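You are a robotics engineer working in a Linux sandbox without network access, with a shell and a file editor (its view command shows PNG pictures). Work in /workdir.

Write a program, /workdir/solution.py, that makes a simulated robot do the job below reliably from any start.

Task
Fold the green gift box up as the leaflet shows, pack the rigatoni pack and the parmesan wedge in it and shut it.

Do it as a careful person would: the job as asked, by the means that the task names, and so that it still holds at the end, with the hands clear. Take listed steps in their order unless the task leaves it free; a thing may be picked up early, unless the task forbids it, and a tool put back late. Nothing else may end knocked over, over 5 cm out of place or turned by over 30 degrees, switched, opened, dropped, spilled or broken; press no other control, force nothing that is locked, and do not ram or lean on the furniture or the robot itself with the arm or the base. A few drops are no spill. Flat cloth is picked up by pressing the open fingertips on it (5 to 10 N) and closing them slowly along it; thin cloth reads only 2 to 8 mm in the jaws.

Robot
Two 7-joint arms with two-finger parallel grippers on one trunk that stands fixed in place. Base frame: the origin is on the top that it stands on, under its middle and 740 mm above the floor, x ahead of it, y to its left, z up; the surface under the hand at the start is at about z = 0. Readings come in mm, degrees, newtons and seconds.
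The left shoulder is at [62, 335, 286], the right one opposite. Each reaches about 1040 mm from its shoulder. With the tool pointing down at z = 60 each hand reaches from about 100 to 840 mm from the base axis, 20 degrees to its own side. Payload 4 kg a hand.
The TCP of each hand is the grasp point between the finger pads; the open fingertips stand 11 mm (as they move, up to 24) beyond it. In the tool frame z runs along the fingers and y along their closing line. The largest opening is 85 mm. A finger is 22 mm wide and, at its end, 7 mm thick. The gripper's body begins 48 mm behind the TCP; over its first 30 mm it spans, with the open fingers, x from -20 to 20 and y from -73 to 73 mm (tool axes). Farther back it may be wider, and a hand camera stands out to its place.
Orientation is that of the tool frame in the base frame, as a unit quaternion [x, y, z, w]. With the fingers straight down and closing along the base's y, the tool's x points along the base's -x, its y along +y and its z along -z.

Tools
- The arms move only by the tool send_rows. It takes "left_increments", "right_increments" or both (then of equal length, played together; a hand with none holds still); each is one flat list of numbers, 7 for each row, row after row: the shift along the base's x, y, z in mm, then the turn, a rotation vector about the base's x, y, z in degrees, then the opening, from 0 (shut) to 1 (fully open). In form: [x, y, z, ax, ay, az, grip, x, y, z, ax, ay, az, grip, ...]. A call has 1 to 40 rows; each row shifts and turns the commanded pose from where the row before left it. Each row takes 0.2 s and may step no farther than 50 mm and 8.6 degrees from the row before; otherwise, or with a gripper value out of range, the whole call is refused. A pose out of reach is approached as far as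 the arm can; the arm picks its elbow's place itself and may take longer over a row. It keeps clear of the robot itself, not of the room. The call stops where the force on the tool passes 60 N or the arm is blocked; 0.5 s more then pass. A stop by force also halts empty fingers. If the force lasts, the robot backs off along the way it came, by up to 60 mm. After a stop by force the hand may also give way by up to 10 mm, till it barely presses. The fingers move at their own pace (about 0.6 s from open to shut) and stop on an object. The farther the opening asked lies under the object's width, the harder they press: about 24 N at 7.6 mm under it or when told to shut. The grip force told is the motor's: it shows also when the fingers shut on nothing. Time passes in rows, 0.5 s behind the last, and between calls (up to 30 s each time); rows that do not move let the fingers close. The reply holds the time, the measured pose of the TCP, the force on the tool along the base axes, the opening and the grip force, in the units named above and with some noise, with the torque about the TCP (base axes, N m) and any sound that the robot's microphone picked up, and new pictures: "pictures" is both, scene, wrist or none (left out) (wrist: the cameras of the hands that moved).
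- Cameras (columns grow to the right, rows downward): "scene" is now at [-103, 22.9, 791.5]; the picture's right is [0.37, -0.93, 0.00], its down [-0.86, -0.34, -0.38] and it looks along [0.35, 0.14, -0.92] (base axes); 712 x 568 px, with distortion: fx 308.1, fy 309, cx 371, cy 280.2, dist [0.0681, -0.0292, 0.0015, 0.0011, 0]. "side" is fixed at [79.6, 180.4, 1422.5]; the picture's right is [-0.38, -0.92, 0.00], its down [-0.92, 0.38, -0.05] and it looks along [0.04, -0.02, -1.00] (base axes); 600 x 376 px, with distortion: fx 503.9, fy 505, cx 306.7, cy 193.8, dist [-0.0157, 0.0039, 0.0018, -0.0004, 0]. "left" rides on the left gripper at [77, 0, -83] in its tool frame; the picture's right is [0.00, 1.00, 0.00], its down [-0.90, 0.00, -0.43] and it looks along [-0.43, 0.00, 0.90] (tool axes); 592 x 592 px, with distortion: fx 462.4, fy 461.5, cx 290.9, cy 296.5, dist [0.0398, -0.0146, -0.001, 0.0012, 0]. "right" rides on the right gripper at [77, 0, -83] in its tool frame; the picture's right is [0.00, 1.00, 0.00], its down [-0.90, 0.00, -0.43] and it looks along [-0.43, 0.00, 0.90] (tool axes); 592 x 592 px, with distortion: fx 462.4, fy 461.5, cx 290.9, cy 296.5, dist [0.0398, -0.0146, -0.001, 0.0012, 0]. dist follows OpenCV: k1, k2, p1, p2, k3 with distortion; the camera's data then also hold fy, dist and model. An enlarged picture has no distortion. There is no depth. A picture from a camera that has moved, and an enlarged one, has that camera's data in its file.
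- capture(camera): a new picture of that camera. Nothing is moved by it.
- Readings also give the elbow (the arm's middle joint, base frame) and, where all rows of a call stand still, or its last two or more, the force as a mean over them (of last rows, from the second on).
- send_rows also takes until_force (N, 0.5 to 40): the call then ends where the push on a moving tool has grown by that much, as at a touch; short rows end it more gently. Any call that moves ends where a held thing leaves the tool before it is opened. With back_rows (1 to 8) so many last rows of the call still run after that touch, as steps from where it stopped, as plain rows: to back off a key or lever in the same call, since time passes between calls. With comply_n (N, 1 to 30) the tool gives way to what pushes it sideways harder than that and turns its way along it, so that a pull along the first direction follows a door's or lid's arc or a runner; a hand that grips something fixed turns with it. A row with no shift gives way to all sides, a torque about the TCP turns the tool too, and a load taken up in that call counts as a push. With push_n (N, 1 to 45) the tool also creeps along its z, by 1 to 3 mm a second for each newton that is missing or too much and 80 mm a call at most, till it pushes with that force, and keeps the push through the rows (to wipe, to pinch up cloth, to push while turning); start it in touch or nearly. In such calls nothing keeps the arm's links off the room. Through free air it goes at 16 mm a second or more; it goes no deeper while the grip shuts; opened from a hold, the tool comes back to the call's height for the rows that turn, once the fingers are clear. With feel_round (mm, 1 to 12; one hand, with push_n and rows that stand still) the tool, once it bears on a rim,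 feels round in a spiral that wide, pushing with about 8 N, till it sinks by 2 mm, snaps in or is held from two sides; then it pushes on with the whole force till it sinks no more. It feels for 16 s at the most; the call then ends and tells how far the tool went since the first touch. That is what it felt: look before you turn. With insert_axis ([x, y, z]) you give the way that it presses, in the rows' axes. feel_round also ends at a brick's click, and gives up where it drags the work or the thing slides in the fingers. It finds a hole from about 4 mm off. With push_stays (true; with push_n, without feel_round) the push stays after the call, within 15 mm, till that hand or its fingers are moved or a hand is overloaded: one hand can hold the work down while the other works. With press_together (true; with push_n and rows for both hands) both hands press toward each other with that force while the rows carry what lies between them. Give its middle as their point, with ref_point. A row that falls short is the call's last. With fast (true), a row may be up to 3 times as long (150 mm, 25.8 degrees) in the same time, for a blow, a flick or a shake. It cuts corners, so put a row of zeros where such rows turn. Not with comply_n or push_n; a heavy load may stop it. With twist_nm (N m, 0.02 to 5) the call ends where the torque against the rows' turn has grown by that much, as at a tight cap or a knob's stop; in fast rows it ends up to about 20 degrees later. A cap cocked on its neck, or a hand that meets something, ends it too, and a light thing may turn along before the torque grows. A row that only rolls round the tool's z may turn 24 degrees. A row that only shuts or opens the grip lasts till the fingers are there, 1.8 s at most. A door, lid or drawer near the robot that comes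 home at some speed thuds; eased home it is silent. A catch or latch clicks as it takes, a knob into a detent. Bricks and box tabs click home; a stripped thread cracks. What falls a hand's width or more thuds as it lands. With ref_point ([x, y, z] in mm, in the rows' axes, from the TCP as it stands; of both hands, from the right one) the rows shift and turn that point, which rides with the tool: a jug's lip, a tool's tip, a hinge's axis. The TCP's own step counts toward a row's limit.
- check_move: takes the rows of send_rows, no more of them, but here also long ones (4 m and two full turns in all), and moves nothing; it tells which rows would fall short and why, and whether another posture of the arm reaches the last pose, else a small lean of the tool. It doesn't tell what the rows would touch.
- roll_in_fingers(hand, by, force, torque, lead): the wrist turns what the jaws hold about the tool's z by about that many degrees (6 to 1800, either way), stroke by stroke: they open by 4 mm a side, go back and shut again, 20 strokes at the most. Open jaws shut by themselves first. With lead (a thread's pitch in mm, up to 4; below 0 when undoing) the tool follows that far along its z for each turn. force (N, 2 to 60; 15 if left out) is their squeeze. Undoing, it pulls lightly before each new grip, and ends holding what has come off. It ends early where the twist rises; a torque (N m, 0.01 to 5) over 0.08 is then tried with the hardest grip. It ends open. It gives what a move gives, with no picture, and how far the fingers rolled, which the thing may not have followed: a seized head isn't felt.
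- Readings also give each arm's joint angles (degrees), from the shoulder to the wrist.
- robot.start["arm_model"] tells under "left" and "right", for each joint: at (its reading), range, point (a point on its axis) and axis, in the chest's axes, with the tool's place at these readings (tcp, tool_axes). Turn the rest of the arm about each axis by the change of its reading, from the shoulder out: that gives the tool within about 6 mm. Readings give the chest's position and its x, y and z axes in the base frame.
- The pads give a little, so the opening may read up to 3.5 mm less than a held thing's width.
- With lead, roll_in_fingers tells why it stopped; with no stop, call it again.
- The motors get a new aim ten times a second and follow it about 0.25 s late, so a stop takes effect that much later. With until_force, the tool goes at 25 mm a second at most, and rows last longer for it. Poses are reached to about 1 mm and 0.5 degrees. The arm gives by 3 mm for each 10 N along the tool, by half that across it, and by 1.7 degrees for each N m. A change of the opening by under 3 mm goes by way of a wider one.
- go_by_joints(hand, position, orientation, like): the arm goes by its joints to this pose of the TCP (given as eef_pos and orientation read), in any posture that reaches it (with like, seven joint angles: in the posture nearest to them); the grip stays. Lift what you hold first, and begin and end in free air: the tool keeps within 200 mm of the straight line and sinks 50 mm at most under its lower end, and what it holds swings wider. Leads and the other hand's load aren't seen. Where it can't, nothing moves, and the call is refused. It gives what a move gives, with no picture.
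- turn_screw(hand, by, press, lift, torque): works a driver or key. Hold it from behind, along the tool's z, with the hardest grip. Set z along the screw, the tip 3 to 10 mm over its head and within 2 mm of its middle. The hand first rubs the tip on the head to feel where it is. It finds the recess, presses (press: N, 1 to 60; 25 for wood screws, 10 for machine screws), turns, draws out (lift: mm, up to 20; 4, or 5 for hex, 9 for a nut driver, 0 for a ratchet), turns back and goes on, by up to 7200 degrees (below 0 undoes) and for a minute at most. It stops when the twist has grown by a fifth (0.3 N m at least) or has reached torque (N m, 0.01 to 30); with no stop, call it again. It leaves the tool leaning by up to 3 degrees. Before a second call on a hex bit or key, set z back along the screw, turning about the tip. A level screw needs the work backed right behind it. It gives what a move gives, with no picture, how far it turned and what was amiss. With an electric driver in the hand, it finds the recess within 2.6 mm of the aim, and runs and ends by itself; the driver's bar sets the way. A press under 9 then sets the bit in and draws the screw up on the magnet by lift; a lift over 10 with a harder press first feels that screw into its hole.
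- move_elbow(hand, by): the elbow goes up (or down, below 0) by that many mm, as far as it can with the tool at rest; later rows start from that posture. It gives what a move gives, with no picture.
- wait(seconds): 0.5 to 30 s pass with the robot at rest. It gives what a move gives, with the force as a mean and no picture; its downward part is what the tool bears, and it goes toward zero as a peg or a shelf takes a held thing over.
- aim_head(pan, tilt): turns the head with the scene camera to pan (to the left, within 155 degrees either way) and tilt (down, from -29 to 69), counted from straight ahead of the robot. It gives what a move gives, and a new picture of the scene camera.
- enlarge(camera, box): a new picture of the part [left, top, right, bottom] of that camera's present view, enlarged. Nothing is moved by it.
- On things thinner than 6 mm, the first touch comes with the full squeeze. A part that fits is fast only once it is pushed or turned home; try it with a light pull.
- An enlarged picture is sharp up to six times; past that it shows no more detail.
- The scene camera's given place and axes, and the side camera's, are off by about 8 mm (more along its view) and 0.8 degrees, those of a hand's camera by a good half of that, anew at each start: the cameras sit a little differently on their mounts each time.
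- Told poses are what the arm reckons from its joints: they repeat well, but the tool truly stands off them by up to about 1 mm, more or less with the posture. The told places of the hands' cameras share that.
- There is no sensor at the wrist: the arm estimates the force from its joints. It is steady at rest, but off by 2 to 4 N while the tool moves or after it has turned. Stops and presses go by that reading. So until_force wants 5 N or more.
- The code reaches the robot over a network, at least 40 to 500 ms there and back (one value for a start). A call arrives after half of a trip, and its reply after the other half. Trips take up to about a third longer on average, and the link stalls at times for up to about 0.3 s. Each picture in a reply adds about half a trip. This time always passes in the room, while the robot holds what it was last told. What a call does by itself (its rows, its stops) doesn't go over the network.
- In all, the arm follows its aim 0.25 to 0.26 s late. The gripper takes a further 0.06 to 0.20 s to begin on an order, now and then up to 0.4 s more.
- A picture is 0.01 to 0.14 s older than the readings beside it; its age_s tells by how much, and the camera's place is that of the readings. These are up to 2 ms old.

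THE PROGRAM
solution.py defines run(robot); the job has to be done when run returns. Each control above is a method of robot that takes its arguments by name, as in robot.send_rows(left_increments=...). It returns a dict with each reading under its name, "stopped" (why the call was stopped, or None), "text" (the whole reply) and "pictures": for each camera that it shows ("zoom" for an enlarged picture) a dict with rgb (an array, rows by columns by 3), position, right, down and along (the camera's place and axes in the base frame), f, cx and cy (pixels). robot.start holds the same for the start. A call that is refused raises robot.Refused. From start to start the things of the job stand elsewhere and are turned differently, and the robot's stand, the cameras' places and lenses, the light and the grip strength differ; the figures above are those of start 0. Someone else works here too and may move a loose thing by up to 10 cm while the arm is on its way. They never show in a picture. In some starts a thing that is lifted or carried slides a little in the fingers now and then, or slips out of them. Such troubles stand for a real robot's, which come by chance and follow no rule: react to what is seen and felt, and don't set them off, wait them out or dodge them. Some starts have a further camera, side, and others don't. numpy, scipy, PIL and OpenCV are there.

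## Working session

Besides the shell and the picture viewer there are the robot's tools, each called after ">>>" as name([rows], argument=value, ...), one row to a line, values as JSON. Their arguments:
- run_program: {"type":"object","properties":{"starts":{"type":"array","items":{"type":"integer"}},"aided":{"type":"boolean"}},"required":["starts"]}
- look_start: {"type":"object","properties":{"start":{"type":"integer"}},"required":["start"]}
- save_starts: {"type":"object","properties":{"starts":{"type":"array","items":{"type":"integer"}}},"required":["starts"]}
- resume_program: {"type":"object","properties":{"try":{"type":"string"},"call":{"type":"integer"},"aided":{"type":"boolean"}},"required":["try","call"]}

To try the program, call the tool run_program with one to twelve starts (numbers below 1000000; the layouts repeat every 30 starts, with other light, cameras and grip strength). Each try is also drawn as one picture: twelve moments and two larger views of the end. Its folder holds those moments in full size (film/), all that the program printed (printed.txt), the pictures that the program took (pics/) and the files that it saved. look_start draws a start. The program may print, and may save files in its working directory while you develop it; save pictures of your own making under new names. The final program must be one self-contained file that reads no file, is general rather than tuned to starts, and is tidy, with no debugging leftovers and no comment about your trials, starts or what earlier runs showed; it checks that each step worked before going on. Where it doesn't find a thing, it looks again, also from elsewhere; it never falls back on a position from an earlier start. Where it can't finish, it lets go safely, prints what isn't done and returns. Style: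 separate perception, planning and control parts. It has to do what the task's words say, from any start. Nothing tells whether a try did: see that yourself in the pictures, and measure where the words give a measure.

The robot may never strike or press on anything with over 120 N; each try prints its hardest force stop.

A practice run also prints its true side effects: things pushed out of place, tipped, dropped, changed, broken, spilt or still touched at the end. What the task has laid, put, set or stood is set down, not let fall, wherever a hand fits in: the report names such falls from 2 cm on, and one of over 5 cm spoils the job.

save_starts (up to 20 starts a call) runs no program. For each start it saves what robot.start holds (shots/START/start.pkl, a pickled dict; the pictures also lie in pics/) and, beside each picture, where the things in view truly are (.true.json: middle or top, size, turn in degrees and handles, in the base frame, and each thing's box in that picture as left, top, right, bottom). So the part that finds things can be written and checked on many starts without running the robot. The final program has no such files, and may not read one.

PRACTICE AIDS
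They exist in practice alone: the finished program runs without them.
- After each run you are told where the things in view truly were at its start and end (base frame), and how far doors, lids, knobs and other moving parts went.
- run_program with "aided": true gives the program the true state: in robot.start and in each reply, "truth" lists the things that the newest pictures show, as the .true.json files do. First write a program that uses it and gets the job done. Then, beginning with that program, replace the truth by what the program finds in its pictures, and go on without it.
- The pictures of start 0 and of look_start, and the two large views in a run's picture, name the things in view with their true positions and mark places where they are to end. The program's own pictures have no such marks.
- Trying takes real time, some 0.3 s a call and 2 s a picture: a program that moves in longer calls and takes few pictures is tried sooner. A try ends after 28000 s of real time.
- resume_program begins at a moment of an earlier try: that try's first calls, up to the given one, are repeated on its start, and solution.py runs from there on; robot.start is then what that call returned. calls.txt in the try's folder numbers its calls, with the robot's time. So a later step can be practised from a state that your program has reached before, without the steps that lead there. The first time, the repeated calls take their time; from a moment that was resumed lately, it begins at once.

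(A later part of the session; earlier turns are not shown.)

```bash
cd /workdir; cat src/plan.py
```

```text
# ---------------------------------------------------------------------------------------------
# Planning: hand poses and paths
# ---------------------------------------------------------------------------------------------
def on_flap(radius, angle):
    """(out, up) from its crease of a point on the underside of a flap folded by `angle`."""
    return np.array([radius * cosd(angle) + CARD / 2 * sind(angle),
                     radius * sind(angle) + CARD / 2 * (1 - cosd(angle))])


def lifting_arc(length, angles, squeeze):
    """(out, up) of fingers that press `squeeze` mm into a flap's edge and raise it."""
    return [on_flap(length, a) - squeeze * np.array([cosd(a), sind(a) / 2]) for a in angles]


def flap_pose(box, flap, side, out, up, aside=0.0):
    """The sides of both fingers toward the edge of a flap, `out` from its crease.
    As `aside` goes to 1 the fingers draw together on their own side, to leave room for the other hand."""
    if flap == "inner":
        return box.pose(0.0, side * (STRIP_MIDDLE + out + HALF_PAD), up, lean_v=side * 1.0, facing=side * -90.0, gap=10.0)
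    _, (hinge, _), (way, _) = CREASES[flap]
    return box.pose(hinge + way * (out + HALF_PAD), side * 44.0 * aside, up, lean_u=way * 1.5, lean_v=side * 4.0 * aside,
                    facing=side * -180.0, gap=FULL_GAP - 70.0 * aside)


# For each fold angle of an ear: the height of the fingers, their leans along u and v and their facing.
# They keep the gripper's linkage off the ear's top edge. Under the lid's wing a back ear is only reached from the side.
EAR_POSTURES = {-1: ((-32, 12, -19, 0, -190), (10, 12, -21, 0, -195), (35, 17, -19, 3, -195), (60, 25, -11, 6, -190),
                     (90, 30, 0, 9, -180), (120, 22, 10, 9, -180), (155, 11, 17, 6, -180)),
                1: ((33, 27, -10, 9, -177), (60, 27, -7, 9, -178), (90, 28, -5, 9, -180), (120, 22, -10, 9, -180),
                    (155, 11, -15, 6, -180))}
FROM_THE_SIDE = (-45, 20, 0, 39, 90), (40, 20, 0, 36, 90), (115, 22, 2, 32, 150)
# Joint angles at which the wrist, not the elbow, makes the hand lean sideways.
WRIST_TURNED = [5.0, 30.0, 0.0, 138.0, -76.0, 37.0, -22.0]


def ear_pose(box, wall, side, angle, postures=None):
    """Shut fingers against the outer face of an ear folded by `angle`; wall is 1 at the back, -1 in front."""
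    angles, *columns = zip(*postures or EAR_POSTURES[wall])
    z, lean_u, lean_v, facing = (np.interp(angle, angles, column) for column in columns)
    along, outward = np.array([-wall * sind(angle), cosd(angle)]), np.array([wall * cosd(angle), sind(angle)])
    hinge = np.array([wall * (HALF_DEPTH + z * cosd(box.folds["back" if wall > 0 else "front"])), EAR_HINGE])
    u, v = hinge + 36.0 * along + (CARD / 2 + np.abs(outward) @ [HALF_PAD, 10.0]) * outward
    return box.pose(u, side * v, z, lean_u, side * lean_v, side * facing)


def straddle_pose(box, side, v, z, lean, gap, outer):
    """Fingers across a side wall, with the end of the outer or the inner pad at (v, z)."""
    half = (-1 if outer else 1) * gap / 2
    return box.pose(0.0, side * (v + half * cosd(lean)), z - half * sind(lean), 8.0, side * lean, side * -178.0, gap)


def roll_pose(box, side, u, z, lean, gap):
    """Fingers on both faces of a rolled side wall."""
    return box.pose(u, side * (HALF_WIDTH - STRIP / 2), z, lean_u=lean, facing=side * -178.0, gap=gap)


def lid_pose(box, side, back, lid, lean=0.0, depth=-9.5, gap=0.0, du=0.0):
    """The fingers `depth` below the tuck flap's crease, with the back wall and the lid folded by these angles."""
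    u = HALF_DEPTH + WALL * cosd(back) + LID * cosd(back + lid) - depth * sind(lean)
    z = CARD / 2 + WALL * sind(back) + LID * sind(back + lid) - depth * cosd(lean)
    return box.pose(u + du, side * 25.0, z, lean_u=lean, facing=side * -90.0, gap=gap)


def station(side, facing, aside=False):
    """A pose in free air beside the box, or far aside of it, where a hand waits and turns."""
    x, y, z = (310.0, 335.0, 240.0) if aside else (280.0, 210.0, 215.0)
    return hand_pose(x, side * y, z, facing=side * facing, gap=FULL_GAP * aside)


def tuck_pinch(box, side, facing, lid, lean, above=9.0, gap=0.0):
    """Fingers across the tuck flap of the standing box, their ends `above` its crease."""
    u, _, z = box.folded({"lid": lid}).spot("lid", TUCK_HINGE, 0.0)
    return box.pose(u + above * sind(lean), side * 35.0, z + above * cosd(lean), lean, side * 6.0, side * facing, gap)


def wing_pose(box, side, angle, radius=42.0):
    """Shut fingers against the outer face of a wing of the raised lid."""
    along, outward = np.array([sind(angle), cosd(angle)]), np.array([-cosd(angle), sind(angle)])
    inward, v = [CARD / 2, WING_HINGE] + radius * along + (CARD / 2 + np.abs(outward) @ [HALF_PAD, 9.0]) * outward
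    u, _, z = box.spot("lid", LID_HINGE + 63.0, 0.0, inward)
    lean_u, lean_v = np.interp(angle, [0.0, 90.0, 160.0], [2.0, -5.0, -16.0]), np.interp(angle, [60.0, 160.0], [8.0, 13.0])
    return box.pose(u, side * v, z, lean_u, side * lean_v, side * -180.0)


def lid_held_at(box, pose):
    """The box with its lid as fingers at this pose hold it, just above the tuck flap's crease."""
    u, _, z = box.spot("back", LID_HINGE, 0.0)
    return box.folded({"lid": np.degrees(np.arctan2(pose[2] - z, box.local(pose[:2])[0] - u)) - box.folds["back"]})


def tuck_end_hook(box, side, behind, above):
    """Open fingers astride the end of the tuck flap, the farther one so far behind and above it."""
    u, _, z = box.spot("tuck", TUCK_HINGE + TUCK, 0.0)
    return box.pose(u + behind - FULL_GAP / 2, side * 38.0, z + above, -4.0, side * 10.0, side * 90.0, FULL_GAP)


def tuck_end_push(box, side, lid, ahead=0.0):
    """The sides of both fingers against the end of the tuck flap, from in front."""
    u, _, z = box.folded({"lid": lid}).spot("tuck", TUCK_HINGE + TUCK, 0.0)
    return box.pose(u - HALF_PAD - ahead, side * 35.0, max(z - 22.0, 12.0), -6.0, side * 4.0, side * -170.0, 30.0)


def tucked_in(box):
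    u, _, z = box.spot("tuck", TUCK_HINGE + TUCK, 0.0)
    return u > -HALF_DEPTH - 8.0 and z < WALL - 3.0


def lid_angle(box):
    """How far the lid has come round from lying flat behind the box: 90 is upright, 180 is shut."""
    return box.folds["back"] + box.folds["lid"]


def corner_pose(box, side, lid, tuck, on_lid, on_tuck, clear=0.0):
    """One finger end on the lid and one on the tuck flap, so far from the crease between them."""
    folded = box.folded({"lid": lid, "tuck": tuck})
    rear, front = folded.spot("lid", TUCK_HINGE - on_lid, 0.0, 0.0), folded.spot("tuck", TUCK_HINGE + on_tuck, 0.0, -clear)
    (u, _, z), (du, _, dz) = (rear + front) / 2, rear - front
    return box.pose(u, side * 38.0, z, np.degrees(np.arctan2(-dz, du)), side * 3.0, side * -90.0, np.hypot(du, dz))


def hook_pose(box, side, lid, lean, on_lid=12.0, gap=FULL_GAP):
    """Open fingers over the tuck flap, the farther one against the back of the lid."""
    u, _, z = box.folded({"lid": lid}).spot("lid", TUCK_HINGE - on_lid, 0.0, 0.0)
    return box.pose(u - gap / 2 * cosd(lean), side * 38.0, z + gap / 2 * sind(lean), lean, side * 3.0, side * -90.0, gap)


def profile_pose(box, side):
    """A pose from which the hand's camera sees the lid from the side."""
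    x, y = np.clip([box.x + 20.0, side * box.y + 155.0], [280.0, 60.0], [340.0, 175.0])
    return hand_pose(x, side * y, 215.0, lean_y=side * 35.0, facing=side * 90.0, gap=FULL_GAP)


def wall_top_pose(box, side):
    """Open fingers on the top of a finished side wall, clear of the lid."""
    return box.pose(-2.0, side * 94.0, WALL + CARD + 1.0, lean_v=side * 21.0, facing=side * 90.0, gap=70.0)


def blank_shift(box, foot):
    """How far the flat blank lies from where its tuck flap can be lifted."""
    end = min(foot, 430.0) - 55.0 - 49.0 * abs(sind(box.yaw))
    return np.array([end - box.placed([TUCK_HINGE + TUCK, 0.0])[0], -box.placed([110.0, 0.0])[1]])


def drag_poses(box, shift):
    """The nearer hand, and from where to where it rubs over the flat lid, which follows some two thirds of the way."""
    middle = box.placed([165.0, 0.0])
    side = LEFT if middle[1] > 0.0 else RIGHT
    start = middle - 0.2 * shift
    end = start + shift * (1.35 + 4.0 / np.linalg.norm(shift))
    near = min((start - shoulder(side)[:2], end - shoulder(side)[:2]), key=np.linalg.norm)
    heading = np.degrees(np.arctan2(near[1], near[0]))
    lean = np.degrees(np.arcsin(max(0.0, 268.0 - np.linalg.norm(near)) / WRIST_TO_TIP))
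    return side, *(hand_pose(*point, HALF_PAD * sind(lean) + 1.0, lean * cosd(heading), lean * sind(heading), heading)
                   for point in (start, end))


def calibration_poses(box):
    """Pairs of poses from which the hands' cameras see the flat blank from several sides."""
    x, y = box.placed([80.0, 0.0])
    return [{side: hand_pose(max(x + ahead, 200.0), y + side * out, 215.0, facing=side * facing, gap=FULL_GAP) for side in HAND}
            for ahead, out, facing in ((110.0, 130.0, 0.0), (20.0, 130.0, 80.0), (90.0, 190.0, -70.0))]


def awkwardness(side, pose, foot):
    """What speaks against a low hand pose; infinite where the arm cannot take it or would meet something."""
    def room_to_leaflet(point):
        return (foot - point[0]) * cosd(LEAFLET_LEAN) + point[2] * sind(LEAFLET_LEAN)

    wrist, camera = wrist_of(pose), pose[:3] + tool_axes(pose) @ [92.0, 0.0, -107.0]
    twist = abs(azimuth(side, pose) - pose[5])
    if (np.linalg.norm(wrist - shoulder(side)) < 258.0 or twist > 163.0 or room_to_leaflet(wrist) < 70.0 or camera[2] < 42.0
            or min(np.hypot(*point[:2]) for point in (wrist, camera, camera - shoulder(side))) < 110.0):
        return np.inf
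    return max(0.0, 35.0 - room_to_leaflet(camera)) + 0.1 * max(0.0, abs(wrist[1]) - 380.0) + 0.1 * max(0.0, twist - 130.0)


def plan_carry(side, food, spot, goals, most_lean, foot, facing_now=None):
    """The easiest way to carry food level from `spot` to one of the `goals` {frame: cost}, as poses at the height of the grip.
    Near its own shoulder the arm only reaches the table if the hand leans, which it can along the food's length."""
    best = np.inf, None
    for turn, lean in product((0.0, 180.0), np.arange(-most_lean, most_lean + 1, 5.0)):
        def pose_at(x, y, yaw):
            return Frame(x, y, yaw).pose(0.0, 0.0, max(food.grip_height, 3.0 + HALF_PAD * sind(abs(lean))), lean, 0.0, turn)

        first = pose_at(spot.x, spot.y, spot.yaw)
        heading = azimuth(side, first)
        start = np.array([spot.x, spot.y, heading + wrapped(first[5] - heading) - turn])
        base = abs(lean) + awkwardness(side, pose_at(*start), foot)
        if facing_now is not None:
            base += 0.2 * abs(start[2] + turn - facing_now)
        for goal, half_turns in product(goals, (-1, 0, 1)):
            spin = wrapped(2 * (goal.yaw - start[2])) / 2 + 180.0 * half_turns
            cost = base + 0.05 * abs(spin) + goals[goal]
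            if cost < best[0]:
                path = [pose_at(*place) for place in np.linspace(start, [goal.x, goal.y, start[2] + spin], 7)]
                cost += max(awkwardness(side, pose, foot) for pose in path[1:])
                best = min(best, (cost, path), key=lambda plan: plan[0])
    return best[1]


def beside_box(side, box):
    return {Frame(*box.placed([1.0, side * 185.0]), box.yaw + 90.0): 0.0}


def parking_spots(side, foot):
    """{frame: cost} of places beside the room that the folding takes up, and of some that are only good for a new grip."""
    best = min(330.0, foot - 80.0)
    spots = {Frame(x, side * (348.0 + 0.4 * abs(yaw)), yaw): 0.05 * (best - x) + 0.1 * abs(yaw)
             for x, yaw in product(np.linspace(best, 230.0, 4), (0.0, 20.0, -20.0, 35.0, -35.0))}
    return spots | {Frame(x, side * y, yaw): 100.0 for x, y, yaw in product((best, 260.0), (320.0, 250.0), (0.0, 45.0, 90.0, 135.0))}


def room_to_blank(food, spot, box, shift):
    """The least distance between the food and the flat blank while that slides by `shift`."""
    corners = spot.placed(food.outline)
    rim = np.vstack([corners, (corners + np.roll(corners, 1, axis=0)) / 2])
    points = box.local(np.vstack([rim - part * shift for part in np.linspace(0.0, 1.15, 7)]))
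    return min(-cv2.pointPolygonTest(outline.astype(np.float32), tuple(point), True) for outline in OUTLINES.values() for point in points)


def in_the_way(food, spot):
    return np.abs(spot.placed(food.outline)[:, 1]).min() < 296.0 or abs(spot.y) < 330.0
```

```bash
cd /workdir; cat src/steps.py
```

```text
# ---------------------------------------------------------------------------------------------
# The steps of the job
# ---------------------------------------------------------------------------------------------
def stand_by(hands, facings):
    """Brings the hands {side: facing as for the left hand, or None to keep it} to their stations."""
    hands.move({side: np.append(station(side, 0.0)[:5], hands.aim[side][5:]) for side in facings})
    for side, facing in facings.items():
        if facing is not None and (abs(hands.aim[side][5] - side * facing) > 1.0 or hands.astray(side)):
            hands.go_by_joints(side, station(side, facing))


def stand_aside(hands, sides=(LEFT, RIGHT)):
    """Takes the hands out of the middle, with their cameras on the sides of the table."""
    for side in sides:
        if abs(hands.aim[side][5]) > 45.0 or hands.astray(side):
            stand_by(hands, {side: 0.0})
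    hands.move({side: station(side, 0.0, aside=True) for side in sides})


def let_go(hands):
    """Opens what the fingers pinch and draws both hands up out of the work."""
    for side in HAND:
        pose = hands.measured(side)
        if pose[2] < 200.0:
            pose = opened(pose, min(FULL_GAP, pose[6] + 14.0))
            hands.move({side: [pose, pose, withdrawn(pose, 70.0), at_height(withdrawn(pose, 70.0), max(215.0, pose[2] + 70.0))]}, step=20)
    stand_by(hands, {LEFT: None, RIGHT: None})


def come_over(hands, side, pose):
    """Brings a hand to a pose above the table; for a large turn it goes by its station."""
    if abs(pose[5] - hands.aim[side][5]) > 50.0:
        stand_by(hands, {side: side * (pose[5] - azimuth(side, pose) + azimuth(side, station(side, 0.0)))})
    hands.move({side: [at_height(pose, max(pose[2], min(hands.aim[side][2], 170.0))), pose]})


def grip_food(hands, side, food, pose):
    hands.move({side: with_gap(pose, FULL_GAP)}, until_force=12.0)
    hands.move({side: [with_gap(pose, 0.0)] * 4})
    show(hands, f'grip {food.name}', [side], q=True)  # dev
    if not food.widths[0] < hands.width(side) < food.widths[1]:
        raise Trouble(f"the {food.name} is not between the fingers")


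def set_down(hands, side, pose, gap):
    hands.move({side: [shifted(pose, z=12.0), pose]}, step=8, carrying=True)
    hands.move({side: [opened(pose, gap)] * 3})
    hands.move({side: withdrawn(opened(pose, gap), 110.0)}, step=25)


def carry_food(hands, side, food, path):
    """Grips the food at the first pose of the path and carries it close over the table to the last."""
    grip_food(hands, side, food, path[0])
    hands.move({side: shifted(path[0], z=16.0)}, step=8, carrying=True)
    hands.move({side: [shifted(pose, z=16.0) for pose in path[1:]]}, step=25, turn=6, carrying=True)
    show(hands, 'carried', [side], q=True)  # dev


def lower_into_box(hands, side, food, box):
    """Lifts the food that is held beside the box over its wall and sets it down inside."""
    beside = shifted(hands.aim[side], z=-16.0)
    inside = np.concatenate([box.placed([1.0, 0.0]), [beside[2] + food.packed_height - food.grip_height], beside[3:]])
    try:
        hands.move({side: [shifted(beside, z=80.0), at_height(inside, beside[2] + 80.0)]}, step=25, carrying=True)
        hands.move({side: shifted(inside, z=12.0)}, until_force=8.0, carrying=True)
    except Trouble:
        if hands.width(side) > food.widths[0]:
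            hands.move({side: [at_height(hands.aim[side], beside[2] + 80.0), shifted(beside, z=80.0)]}, step=25)
            set_down(hands, side, beside, FULL_GAP)
        raise
    show(hands, 'in', [side], q=True)  # dev
    set_down(hands, side, inside, food.packed_gap)


def drag_blank(hands, box, shift):
    """Slides the flat blank under the shut fingers."""
    side, start, end = drag_poses(box, shift)
    hands.move({side: [withdrawn(start, 120.0), withdrawn(start, 14.0)]})
    hands.move({side: start}, step=5)
    hands.move({side: end}, step=3)
    show(hands, f'dragged {shift}', [side], q=True)  # dev
    hands.move({side: withdrawn(end, 120.0)})


def press_down(hands, side, pose, via=(), depth=4.0):
    """Sets shut fingers on the card at `pose` and leaves them pressing."""
    hands.move({side: [*via, at_height(pose, 16.0)]})
    hands.move({side: at_height(pose, -depth)}, step=7)


def hold_down(hands, side, pose, depth):
    press_down(hands, side, pose, via=[at_height(pose, 100.0)], depth=depth)
    show(hands, 'hold', [side], q=True)  # dev


def pushed_out(hands, side, box, flap):
    """How far the edge of a flap holds the fingers off their aim."""
    outward = flap_pose(box, flap, side, 1.0, 0.0) - flap_pose(box, flap, side, 0.0, 0.0)
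    return float(hands.give(side) @ outward[:3])


def feel_edge(hands, side, box, flap, length):
    """Finds the table and the edge of a flat flap by touch: (height of the table, length of the flap)."""
    hands.move({side: [flap_pose(box, flap, side, length + 8, up) for up in (5.0, -1.5)]}, step=7)
    table = hands.measured(side)[2] - 0.2
    for out in length - np.array([4.0, 7.0, 10.0]):
        hands.move({side: [at_height(hands.aim[side], table), flap_pose(box, flap, side, out, table)]}, step=4)
        if pushed_out(hands, side, box, flap) > 2.2:  # dry
            return table, out + pushed_out(hands, side, box, flap)
    raise Trouble(f"the edge of the {flap} was not felt")


def lift_edge(hands, side, box, flap, length, angle, squeezes):
    """Lifts a flat flap by friction on its edge, so far that it stays off the table when let go."""
    for squeeze in squeezes:
        table, felt = feel_edge(hands, side, box, flap, length)
        arc = [flap_pose(box, flap, side, out, up + table)
               for out, up in lifting_arc(felt, np.arange(0.0, angle + 1, 4.0), squeeze)]
        hands.move({side: arc[:9]}, step=8)
        held = pushed_out(hands, side, box, flap) > 1.3
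        show(hands, f'{flap} table {table:.1f} felt {felt:.1f} held {held}', [side])  # dev
        if held:
            hands.move({side: arc[9:]}, step=8)
        hands.move({side: flap_pose(box, flap, side, felt + 6, hands.aim[side][2])}, step=12)
        if held:  # dry
            return felt
    raise Trouble(f"the {flap} slipped off the fingers")


def raise_flap(hands, side, box, flap, length):
    """Lifts the front wall or the tuck flap off the table, then gets behind it and stands it up."""
    felt = length - 1.0
    if box.folds[flap] < 9.0:
        felt = lift_edge(hands, side, box, flap, length, 40.0, (6.5, 8.0, 5.5, 9.0, 7.0))
    hands.move({side: flap_pose(box, flap, side, felt + 6, 2.0)}, step=12)
    show(hands, 'let go', [side])  # dev
    angles = range(12, 93, 8)
    hands.move({side: [flap_pose(box, flap, side, out, up - np.interp(a, [50, 90], [9, 16]), np.interp(a, [55, 90], [0, 1]))
                       for a, (out, up) in zip(angles, lifting_arc(felt, angles, 2.5))]}, step=9)
    show(hands, 'again', [side])  # dev


def hold_lid_down(hands, box, side):
    stand_by(hands, {-side: -150.0, side: 90.0})
    hold_down(hands, side, box.pose(160.0, side * 32.0, 0.0, lean_v=side * 21.0, facing=side * 90.0), 8.0)


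def stand_up_tuck(hands, box, side):
    """While the other hand holds the lid down: raises the tuck flap so far that it stays up."""
    above = flap_pose(box, "tuck", side, TUCK + 8, 120.0)
    hands.move({side: [box.pose(TUCK_HINGE + 40, side * 130.0, 200.0, facing=side * -150.0, gap=FULL_GAP), above,
                       at_height(above, 10.0)]})
    raise_flap(hands, side, box, "tuck", TUCK)
    hands.move({side: [flap_pose(box, "tuck", side, *on_flap(40.0, a), aside=1.0) for a in (100, 112)]}, step=8)
    hands.move({side: [flap_pose(box, "tuck", side, *point, aside=1.0) for point in ((10.0, 45.0), (25.0, 75.0))]}, step=15)
    show(hands, 'tuck up', [side])  # dev


def take_by_tuck(hands, box, side):
    """Pinches the raised tuck flap, as a handle for the whole blank, and takes the other hand off the lid."""
    def pinch(**details):
        return lid_pose(box, side, box.folds["back"], box.folds["lid"], **details)

    other = -side
    hands.move({side: [pinch(depth=-75.0, gap=70.0, du=20.0), pinch(depth=-28.0, gap=70.0, du=15.0)]})
    hands.move({side: [pinch(depth=-28.0, gap=20.0), pinch(gap=16.0), *[pinch()] * 3]}, step=8)
    show(hands, 'pinched')  # dev
    if not 1.0 < hands.width(side) < 7.0:
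        raise Trouble("the tuck flap is not between the fingers")
    hands.move({other: [withdrawn(hands.aim[other], 30.0), hand_pose(215.0, other * 105.0, 50.0, facing=other * 60.0)]})


def bend_lid_back(hands, box, side):
    """With the lid pinched: tips it backward on its crease, so that it can push the back wall forward like a strut."""
    def go(*points):
        hands.move({side: [lid_pose(box, side, *angles, depth=11.0) for angles in points]}, step=10)
        show(hands, str(points[-1]), [side])  # dev

    for _ in range(3):
        go((80, 8, 4), (100, 6, -10))
        hands.wait(3)
        go((80, 4, 10), (60, 0, 36))
        go((63, -12, 44), (73, -25, 46))
        go((90, -32, 34))
        if hands.width(side) < 5.5:
            return
        go((73, -25, 40), (66, 0, 20))
    raise Trouble("the lid does not bend back")


def fold_back(hands, box, side):
    """With the tuck flap pinched: creases the back wall well past upright and brings it back."""
    other = -side
    hold = box.pose(35.0, other * 185.0, 0.0, lean_u=6.0, facing=other * 60.0)
    press_down(hands, other, hold, via=[at_height(hold, 45.0)], depth=5.0)
    rise = [angles for angles in ((5, 8), (20, 16), (42, 20)) if angles[0] > box.folds["back"]]
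    hands.move({side: [lid_pose(box, side, *angles) for angles in (*rise, (64, 26), (64, 26, 28), (64, 26))]}, step=20)
    show(hands, 'up', [side])  # dev
    hands.move({side: lid_pose(box, side, 64, 26, gap=56.0, du=-26.0)}, step=6)
    show(hands, 'open', [side])  # dev
    hands.move({side: lid_pose(box, side, 64, 26, depth=11.0, gap=56.0, du=-26.0)}, step=6)
    show(hands, 'down', [side])  # dev
    hands.move({side: [lid_pose(box, side, 64, 26, depth=11.0, gap=14.0, du=-5.0),
                       *[lid_pose(box, side, 64, 26, depth=11.0)] * 3]}, step=6)
    show(hands, 'deep', [side])  # dev
    if not 1.0 < hands.width(side) < 8.0:
        raise Trouble("the lid is not between the fingers")
    bend_lid_back(hands, box, side)
    for leg in ([(112, -36, 15), (136, -42, -4)], [(150, -48, -10), (158, -52, -13)]):
        hands.move({side: [lid_pose(box, side, *angles, depth=11.0) for angles in leg]}, step=10)
        show(hands, str(leg[-1]), [side])  # dev
    hands.wait(15)
    show(hands, 'held', [side])  # dev
    hands.move({side: [lid_pose(box, side, *angles, depth=11.0)
                       for angles in ((140, -44, -6), (120, -32, 2), (104, -22, 8), (90, -12, 12))]}, step=10)
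    hands.move({other: [at_height(hands.aim[other], 40.0), station(other, 90.0)]})


def carry_by_lid(hands, goal, side):
    there = lid_pose(goal, side, 90, -12, 12, depth=11.0)
    hands.move({side: [shifted(hands.aim[side], z=4.0), shifted(there, z=4.0), there]}, step=12)
    show(hands, 'carried', [side])  # dev
    hands.move({side: [with_gap(there, 60.0)] * 2 + [withdrawn(with_gap(there, 60.0), 80.0)]})


def hold_floor_from_behind(hands, box, side):
    """The other hand goes ahead to the front wall's edge; this one then reaches past it and presses on the floor."""
    other = -side
    stand_by(hands, {other: -120.0, side: -150.0})
    above = flap_pose(box, "front", other, WALL + 8, 200.0)
    hands.move({other: [box.pose(-40.0, other * 30.0, 265.0, facing=other * -120.0, gap=FULL_GAP), above, at_height(above, 10.0)]})
    hold = box.pose(22.0, side * 30.0, 0.0, lean_u=-3.0, lean_v=side * 25.0, facing=other * 168.0)
    press_down(hands, side, hold, depth=11.0, via=[box.pose(20.0, side * 200.0, 170.0, facing=other * 150.0), withdrawn(hold, 110.0)])
    show(hands, 'hold', [side], q=True)  # dev


def fold_front(hands, box, side):
    """While the other hand holds the floor down: raises the front wall and creases it well past upright."""
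    raise_flap(hands, side, box, "front", WALL - 1)
    for leg in ((100, 115, 130), (140,), (148,), (156,)):
        hands.move({side: [flap_pose(box, "front", side, *on_flap(48.0, a), aside=1.0) for a in leg]}, step=7)
        show(hands, str(leg[-1]), [side])  # dev
    hands.wait(15)
    show(hands, 'held', [side])  # dev
    hands.move({side: [*(flap_pose(box, "front", side, *on_flap(48.0, a), aside=1.0) for a in (135, 115, 95, 75)),
                       flap_pose(box, "front", side, 16.0, 90.0, aside=1.0)]}, step=12)


def shift_by_front(hands, box, goal, side):
    """Pinches the front wall and slides the box to `goal`."""
    def pinch(at, z, gap):
        u = box.spot("front", -HALF_DEPTH - 52.0, 0.0)[0]
        return at.pose(u, side * 42.0, z, lean_v=side * 10.0, facing=side * -90.0, gap=gap)

    stand_by(hands, {side: -90.0})
    hands.move({side: [pinch(box, 110.0, 36.0), pinch(box, 46.0, 36.0)]})
    hands.move({side: [pinch(box, 46.0, 0.0)] * 3})
    if not 1.0 < hands.width(side) < 7.0:
        raise Trouble("the front wall is not between the fingers")
    hands.move({side: [pinch(box, 47.0, 0.0), pinch(goal, 47.0, 0.0), pinch(goal, 46.0, 0.0)]}, step=12)
    hands.move({side: [*[pinch(goal, 46.0, 26.0)] * 2, pinch(goal, 100.0, 26.0)]})


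def bend_back_ear(hands, box, side):
    """Reaches under the lid's wing from the side and bends a back ear so far that it stays clear of the wing."""
    start = ear_pose(box, 1, side, -45.0, FROM_THE_SIDE)
    entry = shifted(start, -30.0, side * 70.0, 60.0)
    hands.move({side: with_gap(hands.aim[side], 0.0)})
    hands.go_by_joints(side, entry, like=WRIST_TURNED)
    show(hands, 'entry', [side], q=True)  # dev
    hands.move({side: [shifted(start, y=side * 45.0), start]}, step=25)
    show(hands, 'start', [side], q=True)  # dev
    hands.move({side: [ear_pose(box, 1, side, a, FROM_THE_SIDE) for a in np.arange(-13.0, 116.0, 16.0)]}, step=12, until_force=20.0)
    show(hands, 'bent', [side], q=True)  # dev
    hands.wait(4)
    hands.move({side: [*(ear_pose(box, 1, side, a, FROM_THE_SIDE) for a in (80, 45)), entry]}, step=20)
    show(hands, 'out', [side], q=True)  # dev
    hands.go_by_joints(side, station(side, 90.0))


def fold_ear(hands, box, side, wall):
    """Creases an ear almost flat against its wall, so that it stays across the box."""
    first = EAR_POSTURES[wall][0][0]
    start = ear_pose(box, wall, side, first)
    hands.move({side: [withdrawn(start, 85.0), withdrawn(start, 45.0)]})
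    hands.move({side: [start, *(ear_pose(box, wall, side, a) for a in [*range(first + 16, 140, 16), 152])]}, step=12, until_force=20.0)
    show(hands, 'ear 152', [side], q=wall > 0)  # dev
    hands.wait(8)
    hands.move({side: [ear_pose(box, wall, side, a) for a in (125, 100, 80, 62)]}, step=15)
    hands.move({side: withdrawn(hands.aim[side], 85.0)})
    show(hands, 'ear free', [side])  # dev


def stand_wall_upright(hands, box, side, wall):
    """Pinches a wall's folded ear and draws the wall a little past upright."""
    name = "back" if wall > 0 else "front"
    ear = f"{HAND[side]} {name} ear"

    def pinch(angle, gap):
        u, v, z = box.folded({name: angle, ear: 90.0}).spot(ear, wall * (HALF_DEPTH + 32.0), side * (EAR_HINGE + 34.0))
        return box.pose(u, v, z, lean_u=wall * (82.0 - angle), facing=side * -180.0, gap=gap)

    start = pinch(79.0, 40.0)
    hands.move({side: [at_height(start, 100.0), start, *[with_gap(start, 0.0)] * 4]})
    hands.move({side: [pinch(a, 0.0) for a in np.linspace(79.0, 97.0, 5)]}, step=8)
    show(hands, 'pulled', [side])  # dev
    hands.move({side: [*[pinch(97.0, 40.0)] * 3, at_height(pinch(97.0, 40.0), 100.0)]})


def roll_side(hands, box, side):
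    """Raises a side wall and rolls its inner wall over the ears. The fingers stay astride of the roll."""
    length = INNER + STRIP / 2
    if max(box.folds[f"{HAND[side]} {panel}"] for panel in ("outer", "inner")) < 12.0:
        above = flap_pose(box, "inner", side, length + 8, 90.0)
        hands.move({side: [above, at_height(above, 10.0)]})
        lift_edge(hands, side, box, "inner", length, 75.0, (5.5, 6.5, 4.5, 7.5, 5.0))
        show(hands, 'I free', [side], q=True)  # dev
    hands.move({side: [straddle_pose(box, side, 240.0, z, 0.0, 0.0, False) for z in (70.0, 12.0)]})
    sweep = (228, 12, 0, 0), (200, 34, 0, 0), (166, 65, 8, 20), (136, 82, 18, 40), (92, 87, 30, 50), (56, 77, 32, 46)
    hands.move({side: [straddle_pose(box, side, *point, False) for point in sweep]}, step=12)
    show(hands, 'over', [side])  # dev
    hands.move({side: [straddle_pose(box, side, HALF_WIDTH + CARD / 2, *point, True)
                       for point in ((45, 25, 49), (35, 15, 43), (27, 6, 30))]}, step=6)
    hands.move({side: [roll_pose(box, side, 0.0, 24.0, 8.0, gap) for gap in (14.0, 10.0, 10.0)]}, step=10)
    for _ in range(3):
        show(hands, 'pinch', [side])  # dev
        if hands.width(side) < 14.5:
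            break
        hands.move({side: [roll_pose(box, side, 0.0, z, 8.0, gap)
                           for z, gap in ((24, 27), (24, 27), (22, 27), (23, 18), (25, 14), (28, 10), (28, 10))]}, step=4)
    hands.move({side: roll_pose(box, side, 20.0, 22.0, -35.0, 10.0)}, step=10)
    show(hands, 'astride', [side], q=True)  # dev


def draw_back_upright(hands, box, side):
    """Hooks a finger behind the tuck flap and draws it forward. A leaning back wall holds its ears too high for the roll."""
    over = tuck_end_hook(box, side, 15.0, 35.0)
    hands.move({side: [at_height(hands.aim[side], over[2]), over, tuck_end_hook(box, side, 15.0, -14.0)]})
    hands.move({side: tuck_end_hook(box.folded({"back": 90.0}), side, -14.0, -20.0)}, step=10)
    show(hands, 'hooked', [side], q=True)  # dev


def press_tabs(hands, box, side):
    """Presses the roll down with the palm till the tabs click home, and lets go of it. Returns the clicks heard."""
    before = hands.clicks
    for z in (7, 3, -1, -4, 20, 3, -4, 20, 3, -6):
        hands.move({side: roll_pose(box, side, 20.0, z, -35.0, 9.0)}, step=4)
        show(hands, f'press {z}', [side])  # dev
        if hands.clicks >= before + 2:
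            break
    leaving = (24, -35, 9), (26, -35, 30), (26, -35, 30), (100, -20, 30)
    hands.move({side: [roll_pose(box, side, 20.0, *point) for point in leaving]}, step=15)
    return hands.clicks - before


def pinch_tuck(hands, box, side, facing):
    """Takes the tuck flap of the standing box and holds the lid upright with it."""
    lid, upright = box.folds["lid"], 90.0 - box.folds["back"]
    lean = np.clip(102.0 - lid_angle(box) - box.folds["tuck"], -40.0, 12.0)
    start = shifted(tuck_pinch(box, side, facing, lid, lean - 6.0, gap=64.0), x=7.0)
    hands.move({side: [withdrawn(start, 70.0), start]})
    hands.move({side: [tuck_pinch(box, side, facing, lid + 4.0, lean, gap=gap) for gap in (20.0, 0.0, 0.0, 0.0)]}, step=10)
    if not 1.0 < hands.width(side) < 7.0:
        raise Trouble("the tuck flap is not between the fingers")
    hands.move({side: [tuck_pinch(box, side, facing, *point, above=4.0)
                       for point in np.linspace((lid + 4.0, lean), (upright, min(lean, 0.0)), 4)]}, step=6)
    show(hands, 'upright', [side], q=True)  # dev


def fold_wing(hands, box, side):
    """While the other hand holds the lid upright: creases a wing almost flat against the lid."""
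    start = wing_pose(box, side, -22.0)
    hands.move({side: [withdrawn(start, 70.0), start]})
    for leg in ((0, 20, 40, 60, 80), (100, 120, 140, 162)):
        hands.move({side: [wing_pose(box, side, angle) for angle in leg]}, step=12)
        show(hands, str(leg[-1]))  # dev
    hands.wait(10)
    hands.move({side: [*(wing_pose(box, side, angle) for angle in (135, 110, 90, 70)), withdrawn(wing_pose(box, side, 70), 70.0)]}, step=15)
    show(hands, 'wing free')  # dev


def let_go_of_tuck(hands, side):
    pose = with_gap(hands.aim[side], 64.0)
    hands.move({side: [pose, pose, withdrawn(pose, 75.0)]}, step=20)


def hold_wall_top(hands, box, side):
    top = wall_top_pose(box, side)
    hands.move({side: [withdrawn(top, 120.0), withdrawn(top, 10.0)]})
    hands.move({side: shifted(top, z=-16.0)}, step=6)
    show(hands, 'wall top', [side], q=True)  # dev


def crease_tuck(hands, box, side):
    """With the tuck flap pinched: tips the lid back and the hand forward, which bends the flap."""
    upright = 90.0 - box.folds["back"]
    for leg in (((-10, -12), (-22, -25)), ((-34, -40), (-46, -55))):
        hands.move({side: [tuck_pinch(box, side, -90.0, upright - 3 + lid, lean) for lid, lean in leg]}, step=14)
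        show(hands, f'crease {leg[-1]}')  # dev
    hands.wait(4)
    hands.move({side: [tuck_pinch(box, side, -90.0, upright - 3 + lid, lean) for lid, lean in ((-34, -45), (-22, -38), (-10, -38))]}, step=14)
    let_go_of_tuck(hands, side)
    show(hands, 'creased', [side], q=True)  # dev


def push_lid_back(hands, box, side):
    """Opens a lid that hangs forward, so far and so long that its crease pulls it back again."""
    start = tuck_end_push(box, side, box.folds["lid"], ahead=15.0)
    hands.move({side: [at_height(start, hands.aim[side][2]), start]})
    lids = np.linspace(box.folds["lid"], 36.0 - box.folds["back"], 12)
    hands.move({side: [tuck_end_push(box, side, lid) for lid in lids]}, step=12, until_force=20.0)
    show(hands, 'pushed back', [side], q=True)  # dev
    hands.wait(15)
    hands.move({side: [tuck_end_push(box, side, lids[-1], ahead=60.0), shifted(tuck_end_push(box, side, lids[-1], ahead=60.0), z=60.0)]}, step=15)


def steer_tuck_in(hands, box, side):
    """Draws the lid down with one finger while the other bends the tuck flap in behind the front wall."""
    start = hook_pose(box, side, box.folds["lid"] - 8.0, 26.0)
    hands.move({side: [withdrawn(start, 85.0), start]})
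    show(hands, 'hook start')  # dev
    box = box.folded({"back": 90.0})
    for leg in (((-5, 26), (10, 26)), ((25, 28),), ((40, 36),)):
        hands.move({side: [hook_pose(box, side, *point) for point in leg]}, step=14)
        show(hands, f'hook {leg[-1]}', q=True)  # dev
        if leg[-1][0] == 25 and abs(hands.give(side)[0]) > 1.5: hands.robot.capture(camera=HAND[side]); hands.robot.enlarge(camera='scene', box=[250, 120, 480, 330])  # dev
    hands.move({side: hook_pose(box, side, 41, 40, gap=58.0)}, step=8)
    show(hands, 'narrow', [side])  # dev
    hands.move({side: [corner_pose(box, side, *point) for point in ((43, 52, 18, 42), (45, 72, 22, 40), (47, 92, 30, 38))]}, step=6)
    show(hands, 'corner 92', [side])  # dev
    for tuck in (120.0, 130.0):
        for point in ((49, tuck - 6, 38, 36), (52, tuck, 42, 35), (61, tuck, 42, 34), (69, tuck - 8, 44, 32)):
            hands.move({side: corner_pose(box, side, *point)}, step=6)
            show(hands, f'corner {point}', [side])  # dev
        if hands.give(side)[2] < 5.5:
            break
    else:
        raise Trouble("the tuck flap does not go in")
    for point in ((70, -8, 44, 54), (70, 12, 44, 58), (70, 32, 44, 56), (72, 30, 44, 30)):
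        hands.move({side: [hook_pose(box, side, *point)] * 2}, step=6)
        show(hands, f'over {point}', [side])  # dev


def press_lid(hands, box, side):
    """Presses the lid home and holds it there till its crease has eased."""
    box = box.folded({"back": 90.0})
    for lid, lean, gap, z in ((82, 14, 30, 0), (88, 0, 26, 0), (90, 0, 26, -3), (90, 0, 26, -6)):
        hands.move({side: shifted(hook_pose(box, side, lid, lean, on_lid=44.0, gap=gap), z=z)}, step=6)
        show(hands, f'press {lid:.0f}', [side])  # dev
    hands.wait(15)
    hands.move({side: shifted(hands.aim[side], z=20.0)}, step=5)
    show(hands, 'off', [side])  # dev
    hands.move({side: shifted(hands.aim[side], z=80.0)})
```

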